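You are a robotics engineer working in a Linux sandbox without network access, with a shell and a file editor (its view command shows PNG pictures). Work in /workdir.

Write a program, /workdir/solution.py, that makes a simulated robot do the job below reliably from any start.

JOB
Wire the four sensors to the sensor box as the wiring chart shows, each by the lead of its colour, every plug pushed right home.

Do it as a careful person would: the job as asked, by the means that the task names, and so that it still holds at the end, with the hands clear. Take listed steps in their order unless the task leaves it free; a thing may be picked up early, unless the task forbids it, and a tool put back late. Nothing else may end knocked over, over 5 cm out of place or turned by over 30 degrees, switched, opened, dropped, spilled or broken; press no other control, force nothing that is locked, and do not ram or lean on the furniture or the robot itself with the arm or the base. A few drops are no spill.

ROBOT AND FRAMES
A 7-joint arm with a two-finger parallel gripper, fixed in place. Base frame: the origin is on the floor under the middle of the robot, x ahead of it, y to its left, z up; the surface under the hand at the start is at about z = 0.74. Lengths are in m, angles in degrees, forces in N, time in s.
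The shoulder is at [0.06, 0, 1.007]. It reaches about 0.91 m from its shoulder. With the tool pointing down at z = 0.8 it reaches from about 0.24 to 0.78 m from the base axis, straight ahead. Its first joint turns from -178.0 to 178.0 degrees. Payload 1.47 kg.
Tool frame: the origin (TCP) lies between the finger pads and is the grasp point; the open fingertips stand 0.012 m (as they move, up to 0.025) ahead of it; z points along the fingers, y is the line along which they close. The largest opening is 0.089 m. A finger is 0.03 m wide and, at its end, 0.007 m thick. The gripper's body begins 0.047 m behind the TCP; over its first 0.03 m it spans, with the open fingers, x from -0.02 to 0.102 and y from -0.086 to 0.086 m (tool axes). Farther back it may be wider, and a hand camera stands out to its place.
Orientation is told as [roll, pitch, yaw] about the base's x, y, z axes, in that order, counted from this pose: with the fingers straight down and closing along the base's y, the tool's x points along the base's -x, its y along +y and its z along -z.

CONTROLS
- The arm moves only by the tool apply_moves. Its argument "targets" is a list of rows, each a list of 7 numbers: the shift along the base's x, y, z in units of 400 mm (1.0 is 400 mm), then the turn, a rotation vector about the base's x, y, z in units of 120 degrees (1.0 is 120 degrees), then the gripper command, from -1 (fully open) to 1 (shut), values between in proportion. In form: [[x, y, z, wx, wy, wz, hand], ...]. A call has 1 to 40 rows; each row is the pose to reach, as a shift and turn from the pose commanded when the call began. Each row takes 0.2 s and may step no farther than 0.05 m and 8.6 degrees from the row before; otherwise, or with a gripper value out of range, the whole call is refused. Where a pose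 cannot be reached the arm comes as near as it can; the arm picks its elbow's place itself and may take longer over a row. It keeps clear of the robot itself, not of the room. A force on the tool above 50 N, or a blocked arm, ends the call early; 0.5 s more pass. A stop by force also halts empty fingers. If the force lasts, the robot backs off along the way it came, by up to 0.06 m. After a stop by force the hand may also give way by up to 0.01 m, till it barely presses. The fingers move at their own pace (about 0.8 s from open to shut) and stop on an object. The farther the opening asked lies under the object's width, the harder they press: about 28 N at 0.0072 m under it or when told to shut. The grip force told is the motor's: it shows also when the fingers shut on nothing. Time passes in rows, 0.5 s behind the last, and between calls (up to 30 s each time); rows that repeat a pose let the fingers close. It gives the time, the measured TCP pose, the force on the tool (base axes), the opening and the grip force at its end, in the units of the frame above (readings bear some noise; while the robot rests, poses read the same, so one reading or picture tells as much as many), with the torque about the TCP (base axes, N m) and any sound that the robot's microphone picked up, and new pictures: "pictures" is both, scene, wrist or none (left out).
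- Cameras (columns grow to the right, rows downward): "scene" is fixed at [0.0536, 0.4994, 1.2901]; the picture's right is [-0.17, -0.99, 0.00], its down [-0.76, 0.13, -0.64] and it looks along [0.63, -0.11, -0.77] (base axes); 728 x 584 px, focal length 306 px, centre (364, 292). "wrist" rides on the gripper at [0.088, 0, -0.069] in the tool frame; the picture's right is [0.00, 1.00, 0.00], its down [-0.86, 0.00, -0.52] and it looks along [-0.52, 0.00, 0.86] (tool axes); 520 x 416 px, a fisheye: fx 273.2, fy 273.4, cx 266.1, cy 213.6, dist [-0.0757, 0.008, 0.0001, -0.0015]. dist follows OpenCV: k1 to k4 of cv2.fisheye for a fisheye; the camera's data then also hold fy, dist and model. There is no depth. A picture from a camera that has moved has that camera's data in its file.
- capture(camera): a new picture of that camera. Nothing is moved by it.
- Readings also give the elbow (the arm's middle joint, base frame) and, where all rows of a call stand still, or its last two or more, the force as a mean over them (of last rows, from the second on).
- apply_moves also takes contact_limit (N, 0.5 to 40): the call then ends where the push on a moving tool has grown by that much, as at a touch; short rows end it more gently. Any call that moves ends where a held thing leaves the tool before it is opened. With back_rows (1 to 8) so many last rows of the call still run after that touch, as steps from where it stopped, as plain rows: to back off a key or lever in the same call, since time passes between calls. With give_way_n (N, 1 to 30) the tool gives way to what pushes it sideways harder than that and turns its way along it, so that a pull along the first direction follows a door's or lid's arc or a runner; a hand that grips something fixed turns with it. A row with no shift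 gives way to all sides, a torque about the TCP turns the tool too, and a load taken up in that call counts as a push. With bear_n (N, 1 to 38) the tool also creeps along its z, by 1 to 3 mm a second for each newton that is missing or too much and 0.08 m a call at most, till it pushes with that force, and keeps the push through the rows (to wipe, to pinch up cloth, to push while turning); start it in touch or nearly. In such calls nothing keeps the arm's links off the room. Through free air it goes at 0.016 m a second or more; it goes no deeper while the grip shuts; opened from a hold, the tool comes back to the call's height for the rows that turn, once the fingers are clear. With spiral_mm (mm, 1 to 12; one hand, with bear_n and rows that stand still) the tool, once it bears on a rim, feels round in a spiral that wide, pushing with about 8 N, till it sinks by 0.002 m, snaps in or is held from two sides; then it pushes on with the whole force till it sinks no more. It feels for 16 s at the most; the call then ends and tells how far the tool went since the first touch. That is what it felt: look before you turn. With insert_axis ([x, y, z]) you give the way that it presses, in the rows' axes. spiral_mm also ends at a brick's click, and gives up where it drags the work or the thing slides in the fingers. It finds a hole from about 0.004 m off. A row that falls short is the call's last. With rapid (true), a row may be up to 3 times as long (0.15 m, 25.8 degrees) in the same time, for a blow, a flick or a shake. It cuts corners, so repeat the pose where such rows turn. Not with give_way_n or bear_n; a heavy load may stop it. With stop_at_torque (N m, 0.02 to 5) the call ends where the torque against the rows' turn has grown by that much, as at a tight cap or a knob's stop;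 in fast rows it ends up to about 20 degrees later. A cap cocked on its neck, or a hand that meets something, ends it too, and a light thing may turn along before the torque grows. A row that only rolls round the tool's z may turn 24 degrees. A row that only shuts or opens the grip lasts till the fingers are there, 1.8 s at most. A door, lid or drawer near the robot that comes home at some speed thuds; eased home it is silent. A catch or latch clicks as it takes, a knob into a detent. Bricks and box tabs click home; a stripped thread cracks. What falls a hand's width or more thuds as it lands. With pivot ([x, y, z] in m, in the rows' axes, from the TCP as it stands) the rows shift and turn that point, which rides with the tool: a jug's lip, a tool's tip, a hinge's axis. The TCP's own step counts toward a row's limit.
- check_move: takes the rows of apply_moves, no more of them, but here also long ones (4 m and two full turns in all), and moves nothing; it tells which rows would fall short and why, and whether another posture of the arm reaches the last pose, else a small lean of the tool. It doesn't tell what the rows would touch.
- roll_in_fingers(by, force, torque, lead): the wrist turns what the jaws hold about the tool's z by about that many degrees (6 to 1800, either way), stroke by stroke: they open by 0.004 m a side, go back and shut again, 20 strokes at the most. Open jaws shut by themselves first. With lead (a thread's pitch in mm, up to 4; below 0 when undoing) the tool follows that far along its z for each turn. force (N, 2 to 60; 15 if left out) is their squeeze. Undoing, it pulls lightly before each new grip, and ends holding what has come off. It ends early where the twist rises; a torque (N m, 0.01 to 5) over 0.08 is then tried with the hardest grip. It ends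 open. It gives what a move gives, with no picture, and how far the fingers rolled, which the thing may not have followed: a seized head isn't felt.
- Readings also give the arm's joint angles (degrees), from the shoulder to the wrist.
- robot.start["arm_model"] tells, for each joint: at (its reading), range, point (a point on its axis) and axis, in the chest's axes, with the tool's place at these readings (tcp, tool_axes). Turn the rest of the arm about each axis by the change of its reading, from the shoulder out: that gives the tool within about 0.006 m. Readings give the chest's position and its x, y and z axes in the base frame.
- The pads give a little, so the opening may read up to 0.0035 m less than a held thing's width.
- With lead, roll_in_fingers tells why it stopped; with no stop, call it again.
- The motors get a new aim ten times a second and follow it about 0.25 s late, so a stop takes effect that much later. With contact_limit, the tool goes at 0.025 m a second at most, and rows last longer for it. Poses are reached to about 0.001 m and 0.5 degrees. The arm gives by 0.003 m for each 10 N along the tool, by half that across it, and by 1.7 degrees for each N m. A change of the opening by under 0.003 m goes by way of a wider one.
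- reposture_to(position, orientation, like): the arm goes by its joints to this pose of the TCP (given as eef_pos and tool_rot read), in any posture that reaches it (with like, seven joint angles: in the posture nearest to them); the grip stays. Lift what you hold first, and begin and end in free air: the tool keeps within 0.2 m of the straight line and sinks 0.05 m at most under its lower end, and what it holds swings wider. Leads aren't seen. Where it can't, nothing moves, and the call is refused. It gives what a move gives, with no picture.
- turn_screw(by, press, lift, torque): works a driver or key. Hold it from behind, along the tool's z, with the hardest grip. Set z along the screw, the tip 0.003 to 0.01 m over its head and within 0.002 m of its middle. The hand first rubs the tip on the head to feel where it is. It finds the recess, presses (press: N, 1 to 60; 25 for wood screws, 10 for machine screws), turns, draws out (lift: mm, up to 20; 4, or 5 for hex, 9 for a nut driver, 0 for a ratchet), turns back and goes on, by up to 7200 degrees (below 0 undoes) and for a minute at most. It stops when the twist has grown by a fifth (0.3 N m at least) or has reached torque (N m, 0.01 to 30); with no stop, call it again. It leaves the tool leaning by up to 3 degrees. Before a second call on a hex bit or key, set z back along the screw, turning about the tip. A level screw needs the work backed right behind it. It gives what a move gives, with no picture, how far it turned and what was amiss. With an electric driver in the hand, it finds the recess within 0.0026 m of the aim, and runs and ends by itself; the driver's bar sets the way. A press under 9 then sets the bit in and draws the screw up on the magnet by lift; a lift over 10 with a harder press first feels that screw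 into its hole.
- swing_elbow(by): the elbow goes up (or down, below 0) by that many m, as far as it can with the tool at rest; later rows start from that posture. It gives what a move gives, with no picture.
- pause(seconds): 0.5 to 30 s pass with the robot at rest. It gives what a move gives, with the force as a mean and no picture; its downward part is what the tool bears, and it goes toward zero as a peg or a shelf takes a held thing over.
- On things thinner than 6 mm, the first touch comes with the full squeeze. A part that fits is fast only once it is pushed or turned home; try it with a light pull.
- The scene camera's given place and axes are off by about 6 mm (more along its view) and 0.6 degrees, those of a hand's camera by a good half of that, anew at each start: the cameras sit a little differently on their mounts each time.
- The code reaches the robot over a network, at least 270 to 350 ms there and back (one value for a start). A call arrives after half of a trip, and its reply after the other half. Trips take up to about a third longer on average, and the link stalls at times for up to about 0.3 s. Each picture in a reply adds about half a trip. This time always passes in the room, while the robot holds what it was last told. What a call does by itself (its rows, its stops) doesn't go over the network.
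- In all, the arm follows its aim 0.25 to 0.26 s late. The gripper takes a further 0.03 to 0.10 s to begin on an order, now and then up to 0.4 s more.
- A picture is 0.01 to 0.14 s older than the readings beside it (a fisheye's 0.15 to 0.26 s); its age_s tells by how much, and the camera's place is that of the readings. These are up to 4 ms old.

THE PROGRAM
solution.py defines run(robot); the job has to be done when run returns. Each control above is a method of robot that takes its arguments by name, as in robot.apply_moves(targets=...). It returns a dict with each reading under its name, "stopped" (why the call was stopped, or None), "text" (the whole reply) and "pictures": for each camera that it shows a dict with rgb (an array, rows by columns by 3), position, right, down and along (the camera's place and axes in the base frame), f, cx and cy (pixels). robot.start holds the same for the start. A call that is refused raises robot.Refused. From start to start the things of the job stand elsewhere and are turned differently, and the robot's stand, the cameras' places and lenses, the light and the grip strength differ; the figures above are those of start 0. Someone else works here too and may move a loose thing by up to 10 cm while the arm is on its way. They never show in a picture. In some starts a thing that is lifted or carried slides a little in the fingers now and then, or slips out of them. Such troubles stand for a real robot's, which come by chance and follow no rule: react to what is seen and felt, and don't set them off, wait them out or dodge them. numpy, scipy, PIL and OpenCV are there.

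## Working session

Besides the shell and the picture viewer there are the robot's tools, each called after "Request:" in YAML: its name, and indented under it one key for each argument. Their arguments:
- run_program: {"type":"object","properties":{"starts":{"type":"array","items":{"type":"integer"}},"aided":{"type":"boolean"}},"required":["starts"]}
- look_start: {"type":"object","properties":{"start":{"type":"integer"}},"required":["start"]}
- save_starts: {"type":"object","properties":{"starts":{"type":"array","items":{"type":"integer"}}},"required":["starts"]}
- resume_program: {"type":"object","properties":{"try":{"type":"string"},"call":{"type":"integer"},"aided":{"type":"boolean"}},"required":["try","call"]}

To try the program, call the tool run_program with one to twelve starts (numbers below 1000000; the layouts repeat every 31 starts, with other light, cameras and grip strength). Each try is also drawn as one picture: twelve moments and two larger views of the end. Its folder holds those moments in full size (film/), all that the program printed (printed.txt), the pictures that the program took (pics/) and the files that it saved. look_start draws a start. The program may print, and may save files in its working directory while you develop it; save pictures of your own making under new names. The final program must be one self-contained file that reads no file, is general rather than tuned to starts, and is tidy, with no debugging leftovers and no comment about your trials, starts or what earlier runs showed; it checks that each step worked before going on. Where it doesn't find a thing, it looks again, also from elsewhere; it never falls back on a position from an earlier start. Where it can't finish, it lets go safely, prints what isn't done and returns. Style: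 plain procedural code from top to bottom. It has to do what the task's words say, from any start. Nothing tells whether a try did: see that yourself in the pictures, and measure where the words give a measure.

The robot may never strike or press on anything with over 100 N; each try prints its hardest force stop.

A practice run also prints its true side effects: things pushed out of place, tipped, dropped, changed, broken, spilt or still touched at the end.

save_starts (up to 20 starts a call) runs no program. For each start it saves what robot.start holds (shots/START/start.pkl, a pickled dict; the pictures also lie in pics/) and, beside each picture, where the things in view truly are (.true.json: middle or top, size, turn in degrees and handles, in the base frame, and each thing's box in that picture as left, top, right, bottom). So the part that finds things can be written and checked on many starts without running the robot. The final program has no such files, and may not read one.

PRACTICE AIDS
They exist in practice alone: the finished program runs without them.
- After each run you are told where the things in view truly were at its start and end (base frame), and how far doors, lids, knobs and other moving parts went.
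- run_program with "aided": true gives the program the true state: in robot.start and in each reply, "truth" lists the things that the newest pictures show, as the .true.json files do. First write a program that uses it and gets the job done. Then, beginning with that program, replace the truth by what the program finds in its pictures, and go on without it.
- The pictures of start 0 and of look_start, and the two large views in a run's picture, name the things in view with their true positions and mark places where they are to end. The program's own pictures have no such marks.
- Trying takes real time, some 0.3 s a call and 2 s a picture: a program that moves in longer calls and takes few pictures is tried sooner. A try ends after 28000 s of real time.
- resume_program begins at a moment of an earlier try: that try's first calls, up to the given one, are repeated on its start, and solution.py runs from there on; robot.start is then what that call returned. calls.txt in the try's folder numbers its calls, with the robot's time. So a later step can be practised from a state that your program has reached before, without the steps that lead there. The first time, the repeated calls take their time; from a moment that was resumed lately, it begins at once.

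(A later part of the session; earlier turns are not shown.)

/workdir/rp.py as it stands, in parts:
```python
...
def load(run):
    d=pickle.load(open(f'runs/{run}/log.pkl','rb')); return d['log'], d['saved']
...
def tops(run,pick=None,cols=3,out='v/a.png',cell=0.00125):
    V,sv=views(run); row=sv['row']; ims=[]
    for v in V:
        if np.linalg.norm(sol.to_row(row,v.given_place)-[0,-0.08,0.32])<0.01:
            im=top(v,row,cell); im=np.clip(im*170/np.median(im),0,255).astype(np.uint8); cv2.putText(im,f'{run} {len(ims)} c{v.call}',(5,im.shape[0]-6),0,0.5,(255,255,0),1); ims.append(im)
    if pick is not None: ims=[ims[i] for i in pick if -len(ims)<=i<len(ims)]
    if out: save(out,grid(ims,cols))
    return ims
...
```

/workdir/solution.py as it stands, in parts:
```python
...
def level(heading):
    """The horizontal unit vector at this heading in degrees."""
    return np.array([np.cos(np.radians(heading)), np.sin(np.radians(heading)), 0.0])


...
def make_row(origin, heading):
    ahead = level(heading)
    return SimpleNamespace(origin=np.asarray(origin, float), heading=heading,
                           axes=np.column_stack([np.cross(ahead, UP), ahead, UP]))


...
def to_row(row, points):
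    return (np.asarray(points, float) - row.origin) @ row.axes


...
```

Request:
run_program:
  starts: [224,229,232,233,235,236,237,238,239,240]
  aided: false

```text
start 224: the program ran to its end; ended at 1593 s after 629 calls; force stops 0; side effects: none; picture: runs/045_start224/film.png
truly, at the start (base frame, m): green lead middle [0.557, 0.169, 0.743]; green plug middle [0.457, 0.25, 0.747], turned -142.0 degrees; green plug middle [0.492, 0.28, 0.747], turned 42.0 degrees; yellow lead middle [0.433, 0.091, 0.743]; yellow plug middle [0.366, 0.201, 0.747], turned 21.0 degrees; yellow plug middle [0.41, 0.217, 0.747], turned 21.0 degrees; purple lead middle [0.22, 0.351, 0.743]; purple plug middle [0.289, 0.244, 0.747], turned 43.0 degrees; purple plug middle [0.323, 0.275, 0.747], turned -165.0 degrees; orange lead middle [0.216, 0.44, 0.743]; orange plug middle [0.309, 0.352, 0.747], turned 57.0 degrees; orange plug middle [0.334, 0.39, 0.747], turned 60.0 degrees
truly, at the end (base frame, m): green lead middle [0.293, 0.358, 0.765]; green plug middle [0.278, 0.525, 0.78], turned 164.0 degrees; green plug middle [0.459, 0.344, 0.78], turned 141.0 degrees; yellow lead middle [0.28, 0.348, 0.76]; yellow plug middle [0.338, 0.465, 0.78], turned -67.0 degrees; yellow plug middle [0.399, 0.404, 0.78], turned 134.0 degrees; purple lead middle [0.446, 0.202, 0.764]; purple plug middle [0.55, 0.253, 0.78], turned -44.0 degrees; purple plug middle [0.489, 0.314, 0.78], turned 142.0 degrees; orange lead middle [0.444, 0.207, 0.774]; orange plug middle [0.61, 0.193, 0.78], turned 133.0 degrees; orange plug middle [0.429, 0.374, 0.78], turned 88.0 degrees; blue case middle [0.679, 0.007, 0.748], turned -42.0 degrees; orange case middle [0.764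, 0.092, 0.748], turned -49.0 degrees
truly, parts that move: brown mailer left inner wall turns from 90 (shut) to 0 (open) degrees: -0 at the start, -0 to -0 on the way, -0 at the end; brown mailer left wall top turns from 90 (shut) to 0 (open) degrees: -0 at the start, -0 to -0 on the way, -0 at the end
0 purple AIR [  -2. -209.    5.] -93 0.0 
   no snap 0.012509785904674933
1 press [(6, -2.9, 'UT')]
   press 6 10.9 True
2 purple BOX 4 [-21. -59.   6.] 30 0.0 
3 yellow FLOW [  36. -164.    6.] 62 5.4 
   slide 35 stopped
   tug [0, 1, 2, 3, 4, 5, 6, 7]
   carry stopped stopped in row 7: the force on the tool changed by [  60. -149.  162.]
   aside [-50.  19.   0.] 0
4 yellow FLOW [ -28. -107.    6.] 53 0.0 
5 yellow BOX 1 [   6. -138.    6.] -54 0.0 
6 green DOOR [ 59. -83.   7.] 86 0.0 
   snagged
   tug [0, 1, 2, 3, 4, 5, 6, 7]
   carry stopped stopped in row 6: the force on the tool changed by [ 96. -92. 141.]
   aside [-103.  -93.    0.] 0
   tug [0, 1, 2, 3, 4, 5, 6, 7]
   held back
   tug [0, 1, 2, 3, 4, 5, 6, 7]
   caught [  31. -185.   76.] [ 1.3  3.3 -1.1] 0.026
   tug [0, 1, 2, 3, 4, 5, 6, 7]
   caught [  29. -186.  156.] [ 1.3  1.6 -2.4] 0.08
   tug [0, 1, 2, 3, 4, 5, 6, 7]
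   caught [  64. -189.  172.] [-0.4  1.6 -0.8] 0.08
   tug [0, 1, 2, 3, 4, 5, 6, 7]
   caught [  -6. -182.  146.] [ 1.5 -0.2 -1.8] 0.08
7    POP
press [(1, 0.0, 'UT'), (2, -0.5, 'UT'), (5, -2.2, 'UT'), (6, 0.0, 'UT')]
   press 1 11.6 False
   press 2 11.6 False
   press 5 11.1 False
   empty 6
   press 6 10.9 False
8 purple AIR [-28. -19.  14.] 45 2.4 R
   peck 0 -2.9
9 green DOOR [ -11. -182.    7.] 86 0.0 
10 green BOX 3 [ -2. -95.   6.] -38 0.0 
11 orange BOX 2 [-75. -66.   5.] -76 0.0 
   snagged
   peck 0 -2.9
   no snap 0.009150806909239357
12 press [(3, -5.1, 'UT')]
   press 3 11.0 True
13 orange TRAY [214. -71.   5.] -50 0.0 
   peck 0 -1.2
14 press [(0, -0.5, 'T'), (4, -0.9, 'T'), (6, -0.2, 'T'), (7, -0.4, 'T')]
   press 0 11.5 False
   press 4 11.4 False
   press 6 10.9 False
   press 7 11.2 False
15 All four sensors are wired to the box.
[-0.6, -0.3, -0.7, -0.2, -1.3, -0.2, -0.1, -0.1] [11.5, 11.6, 11.6, 11.0, 11.4, 11.1, 10.9, 11.2]
cpu 79

start 229: the program ran to its end; ended at 1206 s after 450 calls; force stops 0; side effects: none; picture: runs/045_start229/film.png
truly, at the start (base frame, m): green lead middle [0.636, 0.116, 0.743]; green plug middle [0.562, 0.221, 0.747], turned -158.0 degrees; green plug middle [0.603, 0.241, 0.747], turned 27.0 degrees; yellow lead middle [0.616, 0.015, 0.743]; yellow plug middle [0.527, 0.108, 0.747], turned 38.0 degrees; yellow plug middle [0.566, 0.133, 0.747], turned 35.0 degrees; purple lead middle [0.311, 0.49, 0.743]; purple plug middle [0.384, 0.385, 0.747], turned -136.0 degrees; purple plug middle [0.416, 0.417, 0.747], turned -136.0 degrees; orange lead middle [0.359, 0.337, 0.743]; orange plug middle [0.459, 0.257, 0.747], turned 64.0 degrees; orange plug middle [0.481, 0.297, 0.747], turned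 62.0 degrees; wiring chart middle [0.799, 0.445, 0.873], turned -36.0 degrees
truly, at the end (base frame, m): green lead middle [0.398, 0.325, 0.762]; green plug middle [0.384, 0.49, 0.78], turned -147.0 degrees; green plug middle [0.565, 0.309, 0.78], turned 137.0 degrees; yellow lead middle [0.388, 0.312, 0.761]; yellow plug middle [0.444, 0.43, 0.78], turned -51.0 degrees; yellow plug middle [0.506, 0.368, 0.781], turned -144.0 degrees; purple lead middle [0.535, 0.206, 0.801]; purple plug middle [0.656, 0.217, 0.78], turned 115.0 degrees; purple plug middle [0.595, 0.279, 0.78], turned -43.0 degrees; orange lead middle [0.545, 0.195, 0.778]; orange plug middle [0.716, 0.157, 0.781], turned 79.0 degrees; orange plug middle [0.535, 0.338, 0.78], turned 132.0 degrees; blue case middle [0.785, -0.028, 0.748], turned -42.0 degrees; orange case middle [0.87, 0.057, 0.748], turned -49.0 degrees
truly, parts that move: brown mailer left inner wall turns from 90 (shut) to 0 (open) degrees: -0 at the start, -0 to -0 on the way, -0 at the end; brown mailer left wall top turns from 90 (shut) to 0 (open) degrees: -0 at the start, -0 to -0 on the way, -0 at the end
0 orange TRAY [   8. -122.    6.] -73 0.0 
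1 orange BOX 2 [ 23. -95.   7.] 42 0.0 
2 green DOOR [ 56. -73.   6.] 70 0.0 
3 green BOX 3 [-56. -83.   6.] -35 0.0 
4 purple AIR [-134.  -92.    7.] -89 0.0 
5 purple BOX 4 [ 94. -19.   7.] 5 0.0 
6 cable yellow [ 191. -194.    5.] 0.027 0.5
   aside [-234.   97.    0.] 0
   tug [0, 1, 2, 3, 4, 5, 6, 7]
   held back
   tug [0, 1, 2, 3, 4, 5, 6, 7]
   caught [ 31. -89. 155.] [ 2.1 -0.5 -1.6] 0.026
   tug [0, 1, 2, 3, 4, 5, 6, 7]
   caught [ 31. -90. 156.] [ 2.2 -0.8 -1.6] 0.06
7 yellow FLOW [-56. -92.   6.] 82 5.3 
   slide 33 stopped
   peck 0 2.2
8 yellow BOX 1 [-84. -29.   6.] -1 0.0 
9 press [(0, -1.4, 'T'), (1, -1.0, 'T'), (2, -1.3, 'T'), (3, -1.9, 'T'), (4, -1.6, 'T'), (5, -1.3, 'T'), (6, -1.6, 'T'), (7, -1.5, 'T')]
   press 0 10.8 False
   press 1 10.7 False
   press 2 11.1 False
   press 3 10.7 False
   press 4 10.6 False
   press 5 10.9 False
   press 6 10.7 False
   press 7 10.4 False
10 All four sensors are wired to the box.
[-1.2, -1.3, -1.3, -1.1, -1.4, -0.2, -0.4, -0.6] [10.8, 10.7, 11.1, 10.7, 10.6, 10.9, 10.7, 10.4]
cpu 55

start 232: the program ran to its end; ended at 1288 s after 478 calls; force stops 0; side effects: none; picture: runs/045_start232/film.png
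truly, at the start (base frame, m): green lead middle [0.541, 0.33, 0.744]; green plug middle [0.46, 0.401, 0.747], turned -121.0 degrees; green plug middle [0.483, 0.441, 0.747], turned 60.0 degrees; yellow lead middle [0.56, 0.266, 0.743]; yellow plug middle [0.433, 0.278, 0.747], turned 81.0 degrees; yellow plug middle [0.445, 0.322, 0.748], turned -14.0 degrees; purple lead middle [0.174, 0.51, 0.743]; purple plug middle [0.27, 0.424, 0.747], turned 60.0 degrees; purple plug middle [0.294, 0.463, 0.747], turned 61.0 degrees; orange lead middle [0.232, 0.572, 0.743]; orange plug middle [0.344, 0.51, 0.747], turned 73.0 degrees; orange plug middle [0.359, 0.553, 0.747], turned 72.0 degrees; blue case middle [0.679, 0.148, 0.748], turned -42.0 degrees; brown mailer left inner wall middle [0.763, 0.087, 0.741], turned to -0.0 degrees (shut 90.0, open 0.0)
truly, at the end (base frame, m): green lead middle [0.287, 0.511, 0.768]; green plug middle [0.278, 0.666, 0.78], turned 140.0 degrees; green plug middle [0.459, 0.486, 0.78], turned -57.0 degrees; yellow lead middle [0.294, 0.478, 0.763]; yellow plug middle [0.338, 0.606, 0.78], turned 126.0 degrees; yellow plug middle [0.399, 0.545, 0.78], turned 137.0 degrees; purple lead middle [0.434, 0.336, 0.761]; purple plug middle [0.55, 0.394, 0.78], turned 135.0 degrees; purple plug middle [0.488, 0.456, 0.78], turned 131.0 degrees; orange lead middle [0.446, 0.348, 0.761]; orange plug middle [0.61, 0.334, 0.781], turned 96.0 degrees; orange plug middle [0.429, 0.515, 0.78], turned 142.0 degrees; blue case middle [0.679, 0.148, 0.748], turned -42.0 degrees; orange case middle [0.764, 0.233, 0.748], turned -49.0 degrees
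truly, parts that move: brown mailer left inner wall turns from 90 (shut) to 0 (open) degrees: -0 at the start, -0 to -0 on the way, -0 at the end; brown mailer left outer wall turns from 90 (shut) to 0 (open) degrees: -0 at the start, -0 to -0 on the way, -0 at the end; brown mailer left wall top turns from 90 (shut) to 0 (open) degrees: -0 at the start, -0 to -0 on the way, -0 at the end; brown mailer left front ear turns from 90 (shut) to 0 (open) degrees: -0 at the start, -0 to -0 on the way, -0 at the end
0 yellow FLOW [ 126. -196.    7.] 119 0.0 
1 yellow BOX 1 [ 24. -64.   7.] -34 0.0 
2 orange TRAY [-54. -70.   7.] -64 2.0 
   slide -25 stopped
3 orange BOX 2 [  28. -102.    7.] 43 0.0 
4 purple BOX 4 [ -55. -144.    7.] -76 1.1 
   snagged
   tug [0, 1, 2, 3, 4, 5, 6, 7]
   carry stopped stopped in row 8: the force on the tool changed by [ -89. -131.  182.]
   aside [ 85. -54.   0.] -25
   tug [0, 1, 2, 3, 4, 5, 6, 7]
   held back
   tug [0, 1, 2, 3, 4, 5, 6, 7]
   caught [ -24. -184.   78.] [-2.9  2.1 -1.8] 0.026
   tug [0, 1, 2, 3, 4, 5, 6, 7]
   caught [ -25. -183.   69.] [-1.7  5.  -1.4] 0.08
   tug [0, 1, 2, 3, 4, 5, 6, 7]
   caught [ -58. -180.   67.] [-0.8  3.5 -0.4] 0.08
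   tug [0, 1, 2, 3, 4, 5, 6, 7]
   caught [ -53. -180.   67.] [-1.4  5.2 -2. ] 0.08
   POP
5 press [(1, -2.4, 'UT'), (2, 3.3, 'UT'), (3, -1.0, 'UT'), (7, -0.9, 'UT')]
   press 1 11.2 False
   empty 2
   press 2 9.9 False
   press 3 11.3 False
   press 7 11.2 False
6 yellow BOX 1 [  1. -82.   7.] -53 0.0 
7 green DOOR [ 57. -63.   7.] 57 3.0 R
8 green BOX 3 [ -88. -107.    4.] -33 0.1 
9 purple AIR [   7. -185.    7.] -82 2.4 R
   slide 25 
10 purple BOX 4 [ 47. -89.   6.] 31 0.0 
11 press [(0, -1.5, 'T'), (2, -1.3, 'T'), (4, -1.2, 'T'), (5, 0.2, 'T'), (6, -0.2, 'T')]
   press 0 11.3 False
   press 2 11.2 False
   press 4 11.3 False
   press 5 11.2 False
   press 6 11.3 False
12 All four sensors are wired to the box.
[-1.3, -1.2, -0.9, -1.2, -1.2, -0.3, 0.2, -0.5] [11.3, 11.2, 11.2, 11.3, 11.3, 11.2, 11.3, 11.2]
cpu 63

start 233: the program ran to its end; ended at 1163 s after 434 calls; force stops 0; side effects: none; picture: runs/045_start233/film.png
truly, at the start (base frame, m): green lead middle [0.678, 0.24, 0.743]; green plug middle [0.566, 0.286, 0.747], turned -113.0 degrees; green plug middle [0.582, 0.329, 0.747], turned 70.0 degrees; yellow lead middle [0.643, 0.139, 0.743]; yellow plug middle [0.521, 0.178, 0.747], turned 66.0 degrees; yellow plug middle [0.543, 0.218, 0.747], turned 63.0 degrees; purple lead middle [0.276, 0.401, 0.743]; purple plug middle [0.362, 0.307, 0.747], turned 54.0 degrees; purple plug middle [0.39, 0.344, 0.747], turned 55.0 degrees; orange lead middle [0.396, 0.505, 0.743]; orange plug middle [0.459, 0.393, 0.747], turned 42.0 degrees; orange plug middle [0.494, 0.422, 0.747], turned 40.0 degrees
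truly, at the end (base frame, m): green lead middle [0.397, 0.398, 0.757]; green plug middle [0.384, 0.56, 0.78], turned -90.0 degrees; green plug middle [0.565, 0.38, 0.78], turned -81.0 degrees; yellow lead middle [0.391, 0.378, 0.77]; yellow plug middle [0.444, 0.501, 0.781], turned -48.0 degrees; yellow plug middle [0.505, 0.439, 0.781], turned -46.0 degrees; purple lead middle [0.537, 0.232, 0.763]; purple plug middle [0.656, 0.289, 0.781], turned 39.0 degrees; purple plug middle [0.595, 0.35, 0.78], turned 88.0 degrees; orange lead middle [0.551, 0.242, 0.769]; orange plug middle [0.717, 0.228, 0.78], turned -61.0 degrees; orange plug middle [0.535, 0.409, 0.78], turned 139.0 degrees; blue case middle [0.785, 0.042, 0.748], turned -42.0 degrees; orange case middle [0.87, 0.127, 0.748], turned -49.0 degrees
truly, parts that move: brown mailer left inner wall turns from 90 (shut) to 0 (open) degrees: -0 at the start, -0 to -0 on the way, -0 at the end; brown mailer left wall top turns from 90 (shut) to 0 (open) degrees: -0 at the start, -0 to -0 on the way, -0 at the end
0 purple AIR [ -46. -207.    7.] -82 0.0 
1 purple BOX 4 [ -7. -75.   7.] 37 0.0 
2 green DOOR [ 64. -93.   7.] 114 0.0 
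   slide -15 
   peck 0 -1.2
3 green BOX 3 [-22. -83.   7.] -37 1.4 
4 orange TRAY [-38. -84.   7.] -95 0.0 
5 orange BOX 2 [ 91. -45.   6.] 23 0.0 
6 yellow BOX 1 [  93. -154.    7.] 106 0.9 
   snagged
   tug [0, 1, 2, 3, 4, 5, 6, 7]
   carry stopped stopped in row 6: the force on the tool changed by [ 130. -134.  148.]
   aside [-226.   38.    0.] -25
7 yellow BOX 1 [-133. -102.    5.] 87 0.0 
8 yellow FLOW [-170. -133.    7.] 56 0.0 
   peck 0 2.2
9 press [(0, -0.3, 'T'), (1, -0.1, 'T'), (2, -0.0, 'T'), (3, -0.2, 'T'), (4, -0.6, 'T'), (5, 0.7, 'T'), (6, -0.3, 'T'), (7, 0.2, 'T')]
   press 0 11.6 False
   press 1 12.0 False
   press 2 11.6 False
   press 3 11.1 False
   press 4 11.2 False
   press 5 11.7 False
   press 6 11.4 False
   press 7 10.8 False
10 All four sensors are wired to the box.
[0.3, 0.2, 0.2, 0.0, -0.5, 1.5, 0.1, 0.2] [11.6, 12.0, 11.6, 11.1, 11.2, 11.7, 11.4, 10.8]
cpu 49

start 235: the program ran to its end; ended at 1282 s after 463 calls; force stops 0; side effects: none; picture: runs/045_start235/film.png
truly, at the start (base frame, m): green lead middle [0.582, 0.172, 0.744]; green plug middle [0.472, 0.239, 0.747], turned 51.0 degrees; green plug middle [0.497, 0.267, 0.747], turned 49.0 degrees; yellow lead middle [0.587, 0.103, 0.744]; yellow plug middle [0.458, 0.102, 0.747], turned 81.0 degrees; yellow plug middle [0.468, 0.146, 0.747], turned -100.0 degrees; purple lead middle [0.226, 0.335, 0.743]; purple plug middle [0.3, 0.23, 0.747], turned 47.0 degrees; purple plug middle [0.332, 0.263, 0.747], turned 48.0 degrees; orange lead middle [0.336, 0.391, 0.743]; orange plug middle [0.413, 0.288, 0.747], turned 50.0 degrees; orange plug middle [0.444, 0.322, 0.747], turned 48.0 degrees; wiring chart middle [0.743, 0.426, 0.873], turned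 -65.0 degrees
truly, at the end (base frame, m): green lead middle [0.33, 0.322, 0.766]; green plug middle [0.313, 0.49, 0.78], turned -58.0 degrees; green plug middle [0.495, 0.308, 0.78], turned -58.0 degrees; yellow lead middle [0.318, 0.31, 0.76]; yellow plug middle [0.373, 0.43, 0.781], turned -86.0 degrees; yellow plug middle [0.435, 0.368, 0.78], turned -68.0 degrees; purple lead middle [0.47, 0.159, 0.761]; purple plug middle [0.586, 0.217, 0.781], turned 58.0 degrees; purple plug middle [0.524, 0.279, 0.78], turned 132.0 degrees; orange lead middle [0.481, 0.172, 0.76]; orange plug middle [0.645, 0.158, 0.78], turned 116.0 degrees; orange plug middle [0.465, 0.338, 0.78], turned -14.0 degrees; blue case middle [0.714, -0.028, 0.748], turned -42.0 degrees; orange case middle [0.799, 0.057, 0.748], turned -49.0 degrees
truly, parts that move: brown mailer left inner wall turns from 90 (shut) to 0 (open) degrees: -0 at the start, -0 to -0 on the way, -0 at the end; brown mailer left wall top turns from 90 (shut) to 0 (open) degrees: -0 at the start, -0 to -0 on the way, -0 at the end
0 yellow FLOW [ 120. -204.    7.] 126 0.0 
1 yellow BOX 1 [  51. -103.    7.] -44 0.0 
2 orange TRAY [  5. -87.   6.] -88 0.0 
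   slide 10 
3 orange BOX 2 [164. -88.   7.] 33 1.3 
4 green DOOR [ 29. -63.   7.] 50 0.4 
5 cable green [ -98. -128.    6.] 0.051 1.1
   aside [112.  15.   0.] -50
6 green BOX 3 [111. -72.   5.] -62 0.0 
7 purple AIR [ -30. -200.    5.] -88 0.7 
   slide 25 
8 purple BOX 4 [  54. -128.    7.] 36 3.2 
   width 0.0173
9 cable purple [ 129. -208.    4.] 0.06 1.5
   aside [ 0. 28.  0.] -25
10 purple BOX 4 [ 72. -78.   7.] 26 0.0 
11 press [(0, 0.2, 'T'), (1, -0.1, 'T'), (2, 0.4, 'T'), (3, -0.2, 'T'), (4, -0.0, 'T'), (5, 1.2, 'T'), (6, 1.0, 'T'), (7, 0.4, 'T')]
   press 0 11.6 False
   press 1 11.9 False
   press 2 11.8 False
   press 3 11.7 False
   press 4 11.9 False
   press 5 11.8 False
   press 6 11.6 False
   press 7 11.4 False
12 All four sensors are wired to the box.
[0.3, 0.2, 0.3, 0.2, 0.0, 1.3, 0.7, 0.7] [11.6, 11.9, 11.8, 11.7, 11.9, 11.8, 11.6, 11.4]
cpu 78

start 236: the program ran to its end; ended at 908 s after 293 calls; force stops 0; side effects: st yellow lead a on the floor; st yellow lead b on the floor; picture: runs/045_start236/film.png
truly, at the start (base frame, m): green lead middle [0.566, 0.204, 0.743]; green plug middle [0.445, 0.247, 0.747], turned -123.0 degrees; green plug middle [0.468, 0.287, 0.747], turned 62.0 degrees; yellow lead middle [0.416, 0.169, 0.743]; yellow plug middle [0.305, 0.234, 0.747], turned 53.0 degrees; yellow plug middle [0.335, 0.269, 0.747], turned 50.0 degrees; purple lead middle [0.179, 0.463, 0.743]; purple plug middle [0.206, 0.339, 0.747], turned 24.0 degrees; purple plug middle [0.249, 0.354, 0.747], turned 27.0 degrees; orange lead middle [0.179, 0.541, 0.745]; orange plug middle [0.24, 0.429, 0.748], turned 22.0 degrees; orange plug middle [0.282, 0.462, 0.747], turned 41.0 degrees; wiring chart middle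 [0.631, 0.526, 0.873], turned -36.0 degrees
truly, at the end (base frame, m): green lead middle [0.258, 0.397, 0.759]; green plug middle [0.243, 0.56, 0.78], turned 134.0 degrees; green plug middle [0.424, 0.378, 0.78], turned 127.0 degrees; yellow lead middle [0.181, 0.139, 0.043]; purple lead middle [0.396, 0.239, 0.777]; purple plug middle [0.515, 0.289, 0.78], turned -46.0 degrees; purple plug middle [0.453, 0.348, 0.78], turned -43.0 degrees; orange lead middle [0.402, 0.264, 0.756]; orange plug middle [0.573, 0.229, 0.78], turned 133.0 degrees; orange plug middle [0.394, 0.409, 0.779], turned -130.0 degrees; blue case middle [0.643, 0.042, 0.748], turned -42.0 degrees
truly, parts that move: brown mailer left inner wall turns from 90 (shut) to 0 (open) degrees: -0 at the start, -0 to -0 on the way, -0 at the end; brown mailer left wall top turns from 90 (shut) to 0 (open) degrees: -0 at the start, -0 to -0 on the way, -0 at the end
0 orange TRAY [-117. -113.    7.] -94 1.3 
   slide 5 
1 cable orange [ 103. -177.   10.] 0.035 2.1
   aside [-26.  55.   0.] 0
2 orange BOX 2 [ 11. -68.   7.] 53 0.0 
3 green DOOR [ 104. -102.    7.] 105 0.0 
4 green BOX 3 [-95. -26.   7.] -19 0.0 
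5 purple BOX 4 [ -60. -167.    7.] -111 1.7 
   slide -20 
6 purple AIR [ 177. -116.    5.] -49 5.4 R
   no nose 0.0149
   peck 0 -1.2
7 yellow FLOW [  52. -206.    8.] 104 6.0 
   short 0.0042
8 cable yellow [  92. -140.    5.] 0.035 1.1
   aside [-130.   34.    0.] -25
   tug [0, 1, 2, 3, 4, 5, 6, 7]
   held back
   tug [0, 1, 2, 3, 4, 5, 6, 7]
   caught [-11. -97. 110.] [ 1.9  1.2 -1.7] 0.026
   tug [0, 1, 2, 3, 4, 5, 6, 7]
   caught [-11. -97.  74.] [ 2.3  1.3 -0.9] 0.08
   tug [0, 1, 2, 3, 4, 5, 6, 7]
   caught [-15. -97.  82.] [ 4.   2.4 -1.9] 0.08
9 cable yellow [  74. -231.    4.] 0.171 5.7
   drag to [ 255. -120.    0.]
10 nothing to grip
11 nothing to grip
12 nothing to grip
13 nothing to grip
14 Not finished: no loose lead was found where it can be gripped. Without a plug: FLOW, BOX 1.
cpu 64

start 237: the program ran to its end; ended at 1465 s after 510 calls; force stops 0; side effects: none; picture: runs/045_start237/film.png
truly, at the start (base frame, m): green lead middle [0.694, 0.113, 0.745]; green plug middle [0.631, 0.224, 0.747], turned 21.0 degrees; green plug middle [0.678, 0.242, 0.747], turned 13.0 degrees; yellow lead middle [0.706, 0.085, 0.745]; yellow plug middle [0.578, 0.111, 0.748], turned 66.0 degrees; yellow plug middle [0.601, 0.154, 0.748], turned -19.0 degrees; purple lead middle [0.303, 0.418, 0.745]; purple plug middle [0.377, 0.311, 0.748], turned -66.0 degrees; purple plug middle [0.399, 0.34, 0.748], turned 16.0 degrees; orange lead middle [0.396, 0.354, 0.743]; orange plug middle [0.496, 0.273, 0.747], turned -119.0 degrees; orange plug middle [0.518, 0.314, 0.747], turned 60.0 degrees; blue case middle [0.82, 0.007, 0.748], turned -42.0 degrees
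truly, at the end (base frame, m): green lead middle [0.44, 0.356, 0.764]; green plug middle [0.419, 0.525, 0.78], turned -42.0 degrees; green plug middle [0.6, 0.344, 0.781], turned -87.0 degrees; yellow lead middle [0.42, 0.35, 0.761]; yellow plug middle [0.479, 0.465, 0.78], turned 127.0 degrees; yellow plug middle [0.541, 0.404, 0.781], turned -179.0 degrees; purple lead middle [0.568, 0.208, 0.759]; purple plug middle [0.692, 0.253, 0.781], turned -37.0 degrees; purple plug middle [0.63, 0.314, 0.781], turned -42.0 degrees; orange lead middle [0.586, 0.206, 0.768]; orange plug middle [0.752, 0.193, 0.781], turned 20.0 degrees; orange plug middle [0.571, 0.373, 0.781], turned 107.0 degrees; blue case middle [0.82, 0.007, 0.748], turned -42.0 degrees; orange case middle [0.905, 0.092, 0.748], turned -49.0 degrees
truly, parts that move: brown mailer left inner wall turns from 90 (shut) to 0 (open) degrees: -0 at the start, -0 to -0 on the way, -0 at the end; brown mailer left wall top turns from 90 (shut) to 0 (open) degrees: -0 at the start, -0 to -0 on the way, -0 at the end; brown mailer left front ear turns from 90 (shut) to 0 (open) degrees: -0 at the start, -0 to -0 on the way, -0 at the end
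0 yellow BOX 1 [ 130. -162.    8.] 113 0.0 
1 yellow FLOW [-215. -127.    5.] 56 1.7 
2 purple AIR [ -88. -188.    7.] -84 5.4 
   short 0.0051
3 purple BOX 4 [ -90. -151.    7.] -89 5.8 
   short 0.0105
4 purple BOX 4 [ -84. -150.    7.] -87 5.5 
   snagged
   tug [0, 1, 2, 3, 4, 5, 6, 7]
   carry stopped stopped in row 10: the force on the tool changed b [-120. -123.  225.]
   aside [206.  -3.   0.] 0
5 purple BOX 4 [ 123. -117.    7.] -71 0.0 
   edge [ -99. -245.] True
6 purple AIR [206. -54.   7.] -25 1.5 
   short 0.0054
7 cable purple [ 169. -128.    6.] 0.034 0.3
   aside [ -2. -82.   0.] 0
8 purple AIR [ 232. -151.    7.] -48 0.0 
9 cable green [183. -96.   4.] 0.034 0.6
   aside [-357.   -1.    0.] 0
10 cable green [-186.  -93.   29.] 0.018 3.5
   slid [-15. -25.   0.] 0.027 
11 green DOOR [-240.  -57.    5.] 25 1.0 
12 green BOX 3 [  38. -110.    8.] -49 0.0 
13 orange BOX 2 [ -3. -70.   7.] -64 2.1 
   slide 10 
14 orange TRAY [ 229. -103.    7.] -43 0.0 
15 press [(0, -1.0, 'T'), (1, -1.8, 'T'), (2, -1.1, 'T'), (3, -1.5, 'T'), (4, -1.1, 'T'), (5, -0.8, 'T'), (6, -0.6, 'T'), (7, -0.5, 'T')]
   press 0 11.3 False
   press 1 10.8 False
   press 2 11.3 False
   press 3 10.9 False
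   press 4 10.9 False
   press 5 10.7 False
   press 6 10.5 False
   press 7 10.5 False
16 All four sensors are wired to the box.
[-1.4, -1.9, -1.3, -1.6, -1.2, -0.7, -0.4, -0.7] [11.3, 10.8, 11.3, 10.9, 10.9, 10.7, 10.5, 10.5]
cpu 108

start 238: the program ran to its end; ended at 2250 s after 938 calls; force stops 0; side effects: none; picture: runs/045_start238/film.png
truly, at the start (base frame, m): green lead middle [0.558, 0.286, 0.743]; green plug middle [0.45, 0.356, 0.747], turned -134.0 degrees; green plug middle [0.481, 0.39, 0.747], turned 48.0 degrees; yellow lead middle [0.434, 0.32, 0.743]; yellow plug middle [0.386, 0.41, 0.747], turned 52.0 degrees; yellow plug middle [0.415, 0.446, 0.747], turned 51.0 degrees; purple lead middle [0.172, 0.57, 0.743]; purple plug middle [0.23, 0.456, 0.747], turned 39.0 degrees; purple plug middle [0.267, 0.484, 0.747], turned 40.0 degrees; orange lead middle [0.247, 0.603, 0.743]; orange plug middle [0.326, 0.503, 0.747], turned 51.0 degrees; orange plug middle [0.357, 0.537, 0.747], turned 50.0 degrees; blue case middle [0.679, 0.148, 0.748], turned -42.0 degrees; brown mailer left inner wall middle [0.763, 0.087, 0.741], turned to -0.0 degrees (shut 90.0, open 0.0); orange case middle [0.764, 0.233, 0.748], turned -49.0 degrees; brown mailer left front ear middle [0.76, -0.016, 0.741], turned to -0.0 degrees (shut 90.0, open 0.0)
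truly, at the end (base frame, m): green lead middle [0.293, 0.501, 0.759]; green plug middle [0.278, 0.666, 0.781], turned 149.0 degrees; green plug middle [0.459, 0.486, 0.78], turned 132.0 degrees; yellow lead middle [0.316, 0.478, 0.775]; yellow plug middle [0.399, 0.545, 0.78], turned 75.0 degrees; yellow plug middle [0.338, 0.606, 0.778], turned 145.0 degrees; purple lead middle [0.43, 0.34, 0.76]; purple plug middle [0.55, 0.395, 0.78], turned -48.0 degrees; purple plug middle [0.488, 0.456, 0.781], turned 58.0 degrees; orange lead middle [0.444, 0.35, 0.765]; orange plug middle [0.61, 0.335, 0.78], turned 125.0 degrees; orange plug middle [0.429, 0.515, 0.781], turned 108.0 degrees; blue case middle [0.679, 0.148, 0.748], turned -42.0 degrees; orange case middle [0.764, 0.233, 0.748], turned -49.0 degrees
truly, parts that move: brown mailer left inner wall turns from 90 (shut) to 0 (open) degrees: -0 at the start, -0 to -0 on the way, -0 at the end; brown mailer left front ear turns from 90 (shut) to 0 (open) degrees: -0 at the start, -0 to -0 on the way, -0 at the end; brown mailer left wall top turns from 90 (shut) to 0 (open) degrees: -0 at the start, -0 to -0 on the way, -0 at the end; brown mailer left outer wall turns from 90 (shut) to 0 (open) degrees: -0 at the start, -0 to -0 on the way, -0 at the end
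0 green DOOR [  79. -118.    9.] 92 0.0 
   slide -10 
1 press [(0, -2.8, 'T')]
   press 0 10.0 False
2 green BOX 3 [-15. -92.   7.] -38 0.0 
3 press [(0, -2.7, '')]
   press 0 10.9 False
4 purple BOX 4 [ -87. -160.    8.] -98 0.0 
   slide 5 
5 press [(0, -2.7, '')]
   press 0 10.5 False
6 purple AIR [226. -60.   7.] -27 0.0 
7 press [(0, -2.7, ''), (4, -2.5, 'T')]
   press 0 10.0 False
   press 4 10.7 False
8 yellow FLOW [ -9. -81.   6.] 95 6.0 R
   short 0.0044
9 press [(0, -3.1, ''), (4, -3.7, '')]
   press 0 10.0 False
   press 4 9.5 False
10 yellow BOX 1 [  -4. -127.    7.] 95 0.0 
   slide 10 stopped
11 press [(0, -2.8, ''), (4, -3.3, '')]
   press 0 11.0 False
   press 4 10.0 False
12 yellow FLOW [-294. -103.   20.] 47 1.1 
13 press [(0, -3.2, ''), (1, -2.9, 'T'), (4, -2.9, '')]
   press 0 9.9 False
   press 1 9.8 False
   press 4 10.0 False
14 cable orange [-148. -105.    6.] 0.035 0.7
   aside [313. -13.   0.] 0
15 press [(0, -3.3, ''), (1, -3.9, ''), (2, -2.6, 'T'), (4, -3.2, ''), (6, -2.7, 'T')]
   press 0 10.0 False
   press 1 9.6 False
   press 2 10.5 False
   press 4 10.2 False
   press 6 10.8 False
16 orange TRAY [211. -94.   5.] -59 0.0 
   slide 5 
17 press [(0, -2.9, ''), (1, -3.9, ''), (4, -2.6, '')]
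   press 0 10.2 False
   press 1 9.7 False
   press 4 10.6 False
18 press [(7, -2.5, 'T')]
   press 7 10.9 False
19 orange BOX 2 [ 88. -46.   7.] 23 0.0 
20 press [(0, -2.8, ''), (1, -3.8, ''), (3, -2.4, 'T'), (5, -1.6, 'T')]
   press 0 10.1 False
   press 1 9.6 False
   press 3 10.3 False
   press 5 11.3 False
21 press [(0, -2.7, ''), (1, -3.5, ''), (4, -2.6, '')]
   press 0 11.1 False
   press 1 9.9 False
   press 4 9.9 False
22 press [(4, -2.8, '')]
   press 4 10.0 False
23 Not finished: the plugs in DOOR, FLOW were pressed, but don't look or feel right home. Without a plug: no socket.
cpu 122

start 239: the program ran to its end; ended at 1273 s after 470 calls; force stops 0; side effects: none; picture: runs/045_start239/film.png
truly, at the start (base frame, m): green lead middle [0.524, 0.25, 0.744]; green plug middle [0.483, 0.371, 0.747], turned 6.0 degrees; green plug middle [0.528, 0.379, 0.747], turned 11.0 degrees; yellow lead middle [0.524, 0.204, 0.745]; yellow plug middle [0.424, 0.279, 0.747], turned -138.0 degrees; yellow plug middle [0.454, 0.315, 0.748], turned -125.0 degrees; purple lead middle [0.265, 0.543, 0.745]; purple plug middle [0.335, 0.437, 0.747], turned -137.0 degrees; purple plug middle [0.368, 0.467, 0.747], turned -135.0 degrees; orange lead middle [0.339, 0.506, 0.743]; orange plug middle [0.409, 0.399, 0.747], turned 47.0 degrees; orange plug middle [0.443, 0.431, 0.747], turned 45.0 degrees
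truly, at the end (base frame, m): green lead middle [0.379, 0.442, 0.768]; green plug middle [0.349, 0.596, 0.779], turned -52.0 degrees; green plug middle [0.529, 0.415, 0.78], turned -46.0 degrees; yellow lead middle [0.374, 0.403, 0.76]; yellow plug middle [0.409, 0.536, 0.78], turned 140.0 degrees; yellow plug middle [0.47, 0.474, 0.78], turned 140.0 degrees; purple lead middle [0.503, 0.267, 0.761]; purple plug middle [0.621, 0.324, 0.781], turned 91.0 degrees; purple plug middle [0.559, 0.385, 0.78], turned 127.0 degrees; orange lead middle [0.513, 0.279, 0.767]; orange plug middle [0.681, 0.264, 0.78], turned 87.0 degrees; orange plug middle [0.5, 0.445, 0.781], turned 78.0 degrees; blue case middle [0.75, 0.078, 0.748], turned -42.0 degrees; orange case middle [0.834, 0.163, 0.748], turned -49.0 degrees
truly, parts that move: brown mailer left inner wall turns from 90 (shut) to 0 (open) degrees: -0 at the start, -0 to -0 on the way, -0 at the end; brown mailer left outer wall turns from 90 (shut) to 0 (open) degrees: -0 at the start, -0 to -0 on the way, -0 at the end; brown mailer left wall top turns from 90 (shut) to 0 (open) degrees: -0 at the start, -0 to -0 on the way, -0 at the end
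0 yellow FLOW [  15. -186.    6.] 87 0.0 
1 yellow BOX 1 [  44. -103.    8.] -69 3.4 R
   nose (0, 0, 0) [4.7 0.3 1.7]
   peck 0 2.2
2 cable purple [-185. -137.    5.] 0.027 0.6
   slid [-65. -35.   0.] 0.03 
3 purple AIR [-166. -196.    7.] -111 0.0 
4 purple BOX 4 [-30. -89.   7.] 33 1.5 
5 cable orange [-123. -112.    4.] 0.043 1.3
   slid [ 55. -65.   0.] 0.021 
6 green DOOR [-22. -47.   7.] 48 0.3 
   peck 0 -1.2
7 cable green [ -90. -177.   15.] 0.052 8.0
   aside [-186.   20.    0.] 25
8 green BOX 3 [-146. -110.    8.] -71 2.4 R
   nose (0, 0, 0) [6.3 0.3 2.3]
9 orange TRAY [  22. -163.    7.] -80 0.0 
   slide 20 
10 orange BOX 2 [ 89. -33.   7.] 14 0.0 
11 press [(0, -1.0, 'T'), (1, -0.5, 'T'), (2, -0.5, 'T'), (3, -0.4, 'T'), (4, -0.7, 'T'), (5, 0.4, 'T'), (6, -1.0, 'T'), (7, -0.6, 'T')]
   press 0 11.1 False
   press 1 11.6 False
   press 2 11.6 False
   press 3 11.6 False
   press 4 11.3 False
   press 5 11.6 False
   press 6 11.0 False
   press 7 11.3 False
12 All four sensors are wired to the box.
[-0.9, -0.8, -0.2, -0.8, -0.8, 0.1, 0.0, -0.1] [11.1, 11.6, 11.6, 11.6, 11.3, 11.6, 11.0, 11.3]
cpu 76

start 240: the program ran to its end; ended at 1383 s after 518 calls; force stops 0; side effects: none; picture: runs/045_start240/film.png
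truly, at the start (base frame, m): green lead middle [0.499, 0.219, 0.744]; green plug middle [0.402, 0.303, 0.747], turned -137.0 degrees; green plug middle [0.427, 0.322, 0.747], turned -134.0 degrees; yellow lead middle [0.467, 0.165, 0.744]; yellow plug middle [0.348, 0.205, 0.747], turned 65.0 degrees; yellow plug middle [0.357, 0.228, 0.747], turned 71.0 degrees; purple lead middle [0.251, 0.425, 0.752]; purple plug middle [0.333, 0.339, 0.747], turned -135.0 degrees; purple plug middle [0.366, 0.373, 0.747], turned 45.0 degrees; orange lead middle [0.125, 0.521, 0.743]; orange plug middle [0.232, 0.451, 0.747], turned -130.0 degrees; orange plug middle [0.25, 0.493, 0.747], turned 69.0 degrees
truly, at the end (base frame, m): green lead middle [0.223, 0.431, 0.759]; green plug middle [0.207, 0.596, 0.78], turned 134.0 degrees; green plug middle [0.388, 0.415, 0.78], turned 139.0 degrees; yellow lead middle [0.218, 0.425, 0.76]; yellow plug middle [0.329, 0.475, 0.78], turned 139.0 degrees; yellow plug middle [0.267, 0.536, 0.78], turned -46.0 degrees; purple lead middle [0.362, 0.268, 0.758]; purple plug middle [0.418, 0.385, 0.78], turned -44.0 degrees; purple plug middle [0.479, 0.324, 0.78], turned 132.0 degrees; orange lead middle [0.372, 0.281, 0.764]; orange plug middle [0.539, 0.264, 0.78], turned 123.0 degrees; orange plug middle [0.358, 0.445, 0.781], turned 129.0 degrees; blue case middle [0.608, 0.078, 0.748], turned -42.0 degrees; orange case middle [0.693, 0.163, 0.748], turned -49.0 degrees
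truly, parts that move: brown mailer left inner wall turns from 90 (shut) to 0 (open) degrees: -0 at the start, -0 to -0 on the way, -0 at the end; brown mailer left wall top turns from 90 (shut) to 0 (open) degrees: -0 at the start, -0 to -0 on the way, -0 at the end
0 green DOOR [ 83. -85.   7.] 88 0.0 
1 green BOX 3 [  28. -127.    7.] -63 0.0 
   peck 0 -2.9
2 purple BOX 4 [  57. -218.    7.] -115 0.0 
3 purple AIR [ 268. -128.    8.] -72 0.0 
4 yellow FLOW [  96. -205.    8.] 139 0.9 
   slide 10 
   tug [0, 1, 2, 3, 4, 5, 6, 7]
   carry stopped stopped in row 8: the force on the tool changed by [ 113. -148.  186.]
   aside [-108.  -35.    0.] -25
5 orange TRAY [-111.  -73.    6.] -53 1.3 
6 orange BOX 2 [ 86. -57.   7.] 26 3.0 
   short 0.0047
7 cable orange [ 166. -197.    7.] 0.11 3.4
   drag to [ 325. -180.    0.]
8 orange BOX 2 [ 161. -148.   12.] 77 0.0 
   peck 0 -1.2
9 cable yellow [  96. -124.    4.] 0.09 2.7
   aside [-83.  22.   0.] -50
10 yellow FLOW [-90. -71.   6.] 62 0.0 
   edge [  71. -245.] True
11 yellow BOX 1 [-40. -11.   7.] -35 0.0 
   nose (0, 0, 0) [ 5.  -0.3  1.8]
12 press [(0, -1.3, 'T'), (1, -1.4, 'T'), (2, -1.1, 'T'), (3, -1.9, 'T'), (4, -1.3, 'T'), (5, -0.3, 'T'), (6, -1.2, 'T'), (7, -0.7, 'T')]
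   press 0 11.3 False
   press 1 11.2 False
   press 2 11.6 False
   press 3 11.3 False
   press 4 11.3 False
   press 5 12.0 False
   press 6 11.1 False
   press 7 11.4 False
13 All four sensors are wired to the box.
[-1.4, -1.5, -1.1, -1.2, -1.1, -0.3, -0.8, -0.8] [11.3, 11.2, 11.6, 11.3, 11.3, 12.0, 11.1, 11.4]
cpu 66
```

```bash
cd /workdir && cp final_044.py solution.py && python3 - <<'E'
import rp, sol, numpy as np
np.set_printoptions(precision=1,suppress=True,linewidth=200)
rp.tops('045_start236',pick=[6,7,8,9,10,11],cols=2,out='v/a.png',cell=0.001)
cases={224:(.679,.007),229:(.785,-.028),232:(.679,.148),233:(.785,.042),235:(.714,-.028),236:(.643,.042),237:(.82,.007),238:(.679,.148),239:(.75,.078),240:(.608,.078)}
ahead=sol.level(45); right=np.cross(ahead,sol.UP)
for s,c in cases.items():
    log,sv=rp.load(f'045_start{s}')
    o=0.5847*ahead+0.0594*right+np.array([c[0]-0.679,c[1]-0.007,0.74]); row=sol.make_row(o,45)
    L=sol.to_row(row,sv['sockets'])*1000
    print(s,'depth',L[:,1],'z',L[[0,3,7],2],'mount',sv['mount'][:3]*1000,np.degrees(sv['mount'][3:]).round(2))
E
```

```text
224 depth [-0.2 -0.2 -0.   0.1  0.2  0.2  0.3  0.2] z [40.5 40.5 40.2] mount [-3.9  1.3  3.9] [-0.3  0.1 -0.2]
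229 depth [0.3 0.4 0.2 0.2 0.4 0.1 0.3 0.2] z [39.5 39.8 39.9] mount [1.2 0.5 1.5] [-0.4 -0.   0.2]
232 depth [0.4 0.4 0.3 0.4 0.4 0.4 0.5 0.5] z [39.8 39.8 39.7] mount [ 0.2  2.2 -1.5] [-0.2  0.1 -0.1]
233 depth [ 0.1 -0.2  0.1  0.2  0.4  0.1  0.2  0.4] z [40.9 40.8 40.7] mount [-2.5  0.4  6. ] [ 0.1 -0.1  0. ]
235 depth [-0.3 -0.3 -0.3 -0.3 -0.2 -0.4 -0.3 -0.3] z [40.8 40.9 40.7] mount [ 2.   2.6 -1.1] [-0.1  0.3  0. ]
236 depth [-0.1 -0.3  0.  -0.1 -0.1 -0.1  0.   0.1] z [40.5 40.4 40.3] mount [-1.8  2.  -4. ] [ 0.2 -0.1  0.1]
237 depth [0.3 0.7 0.8 0.9 0.8 0.9 1.1 1.1] z [39.1 39.1 39.5] mount [3.  2.3 7.2] [-0.5  0.2 -0.5]
238 depth [1.8 1.8 1.3 1.3 1.6 1.3 1.3 1.1] z [38.  38.2 38.2] mount [-2.  -6.1 -3.4] [-1.  -0.   0.2]
239 depth [-0.5 -0.6 -0.5 -0.6 -0.4 -0.4 -0.5 -0.4] z [40.2 40.4 40.2] mount [ 4.   1.3 -1.7] [ 0.3 -0.  -0. ]
240 depth [ 0.1  0.  -0.1 -0.3 -0.3 -0.3  0.2 -0.1] z [39.8 39.9 39.7] mount [-0.9 -1.7 -2.8] [0.1 0.2 0.1]
```

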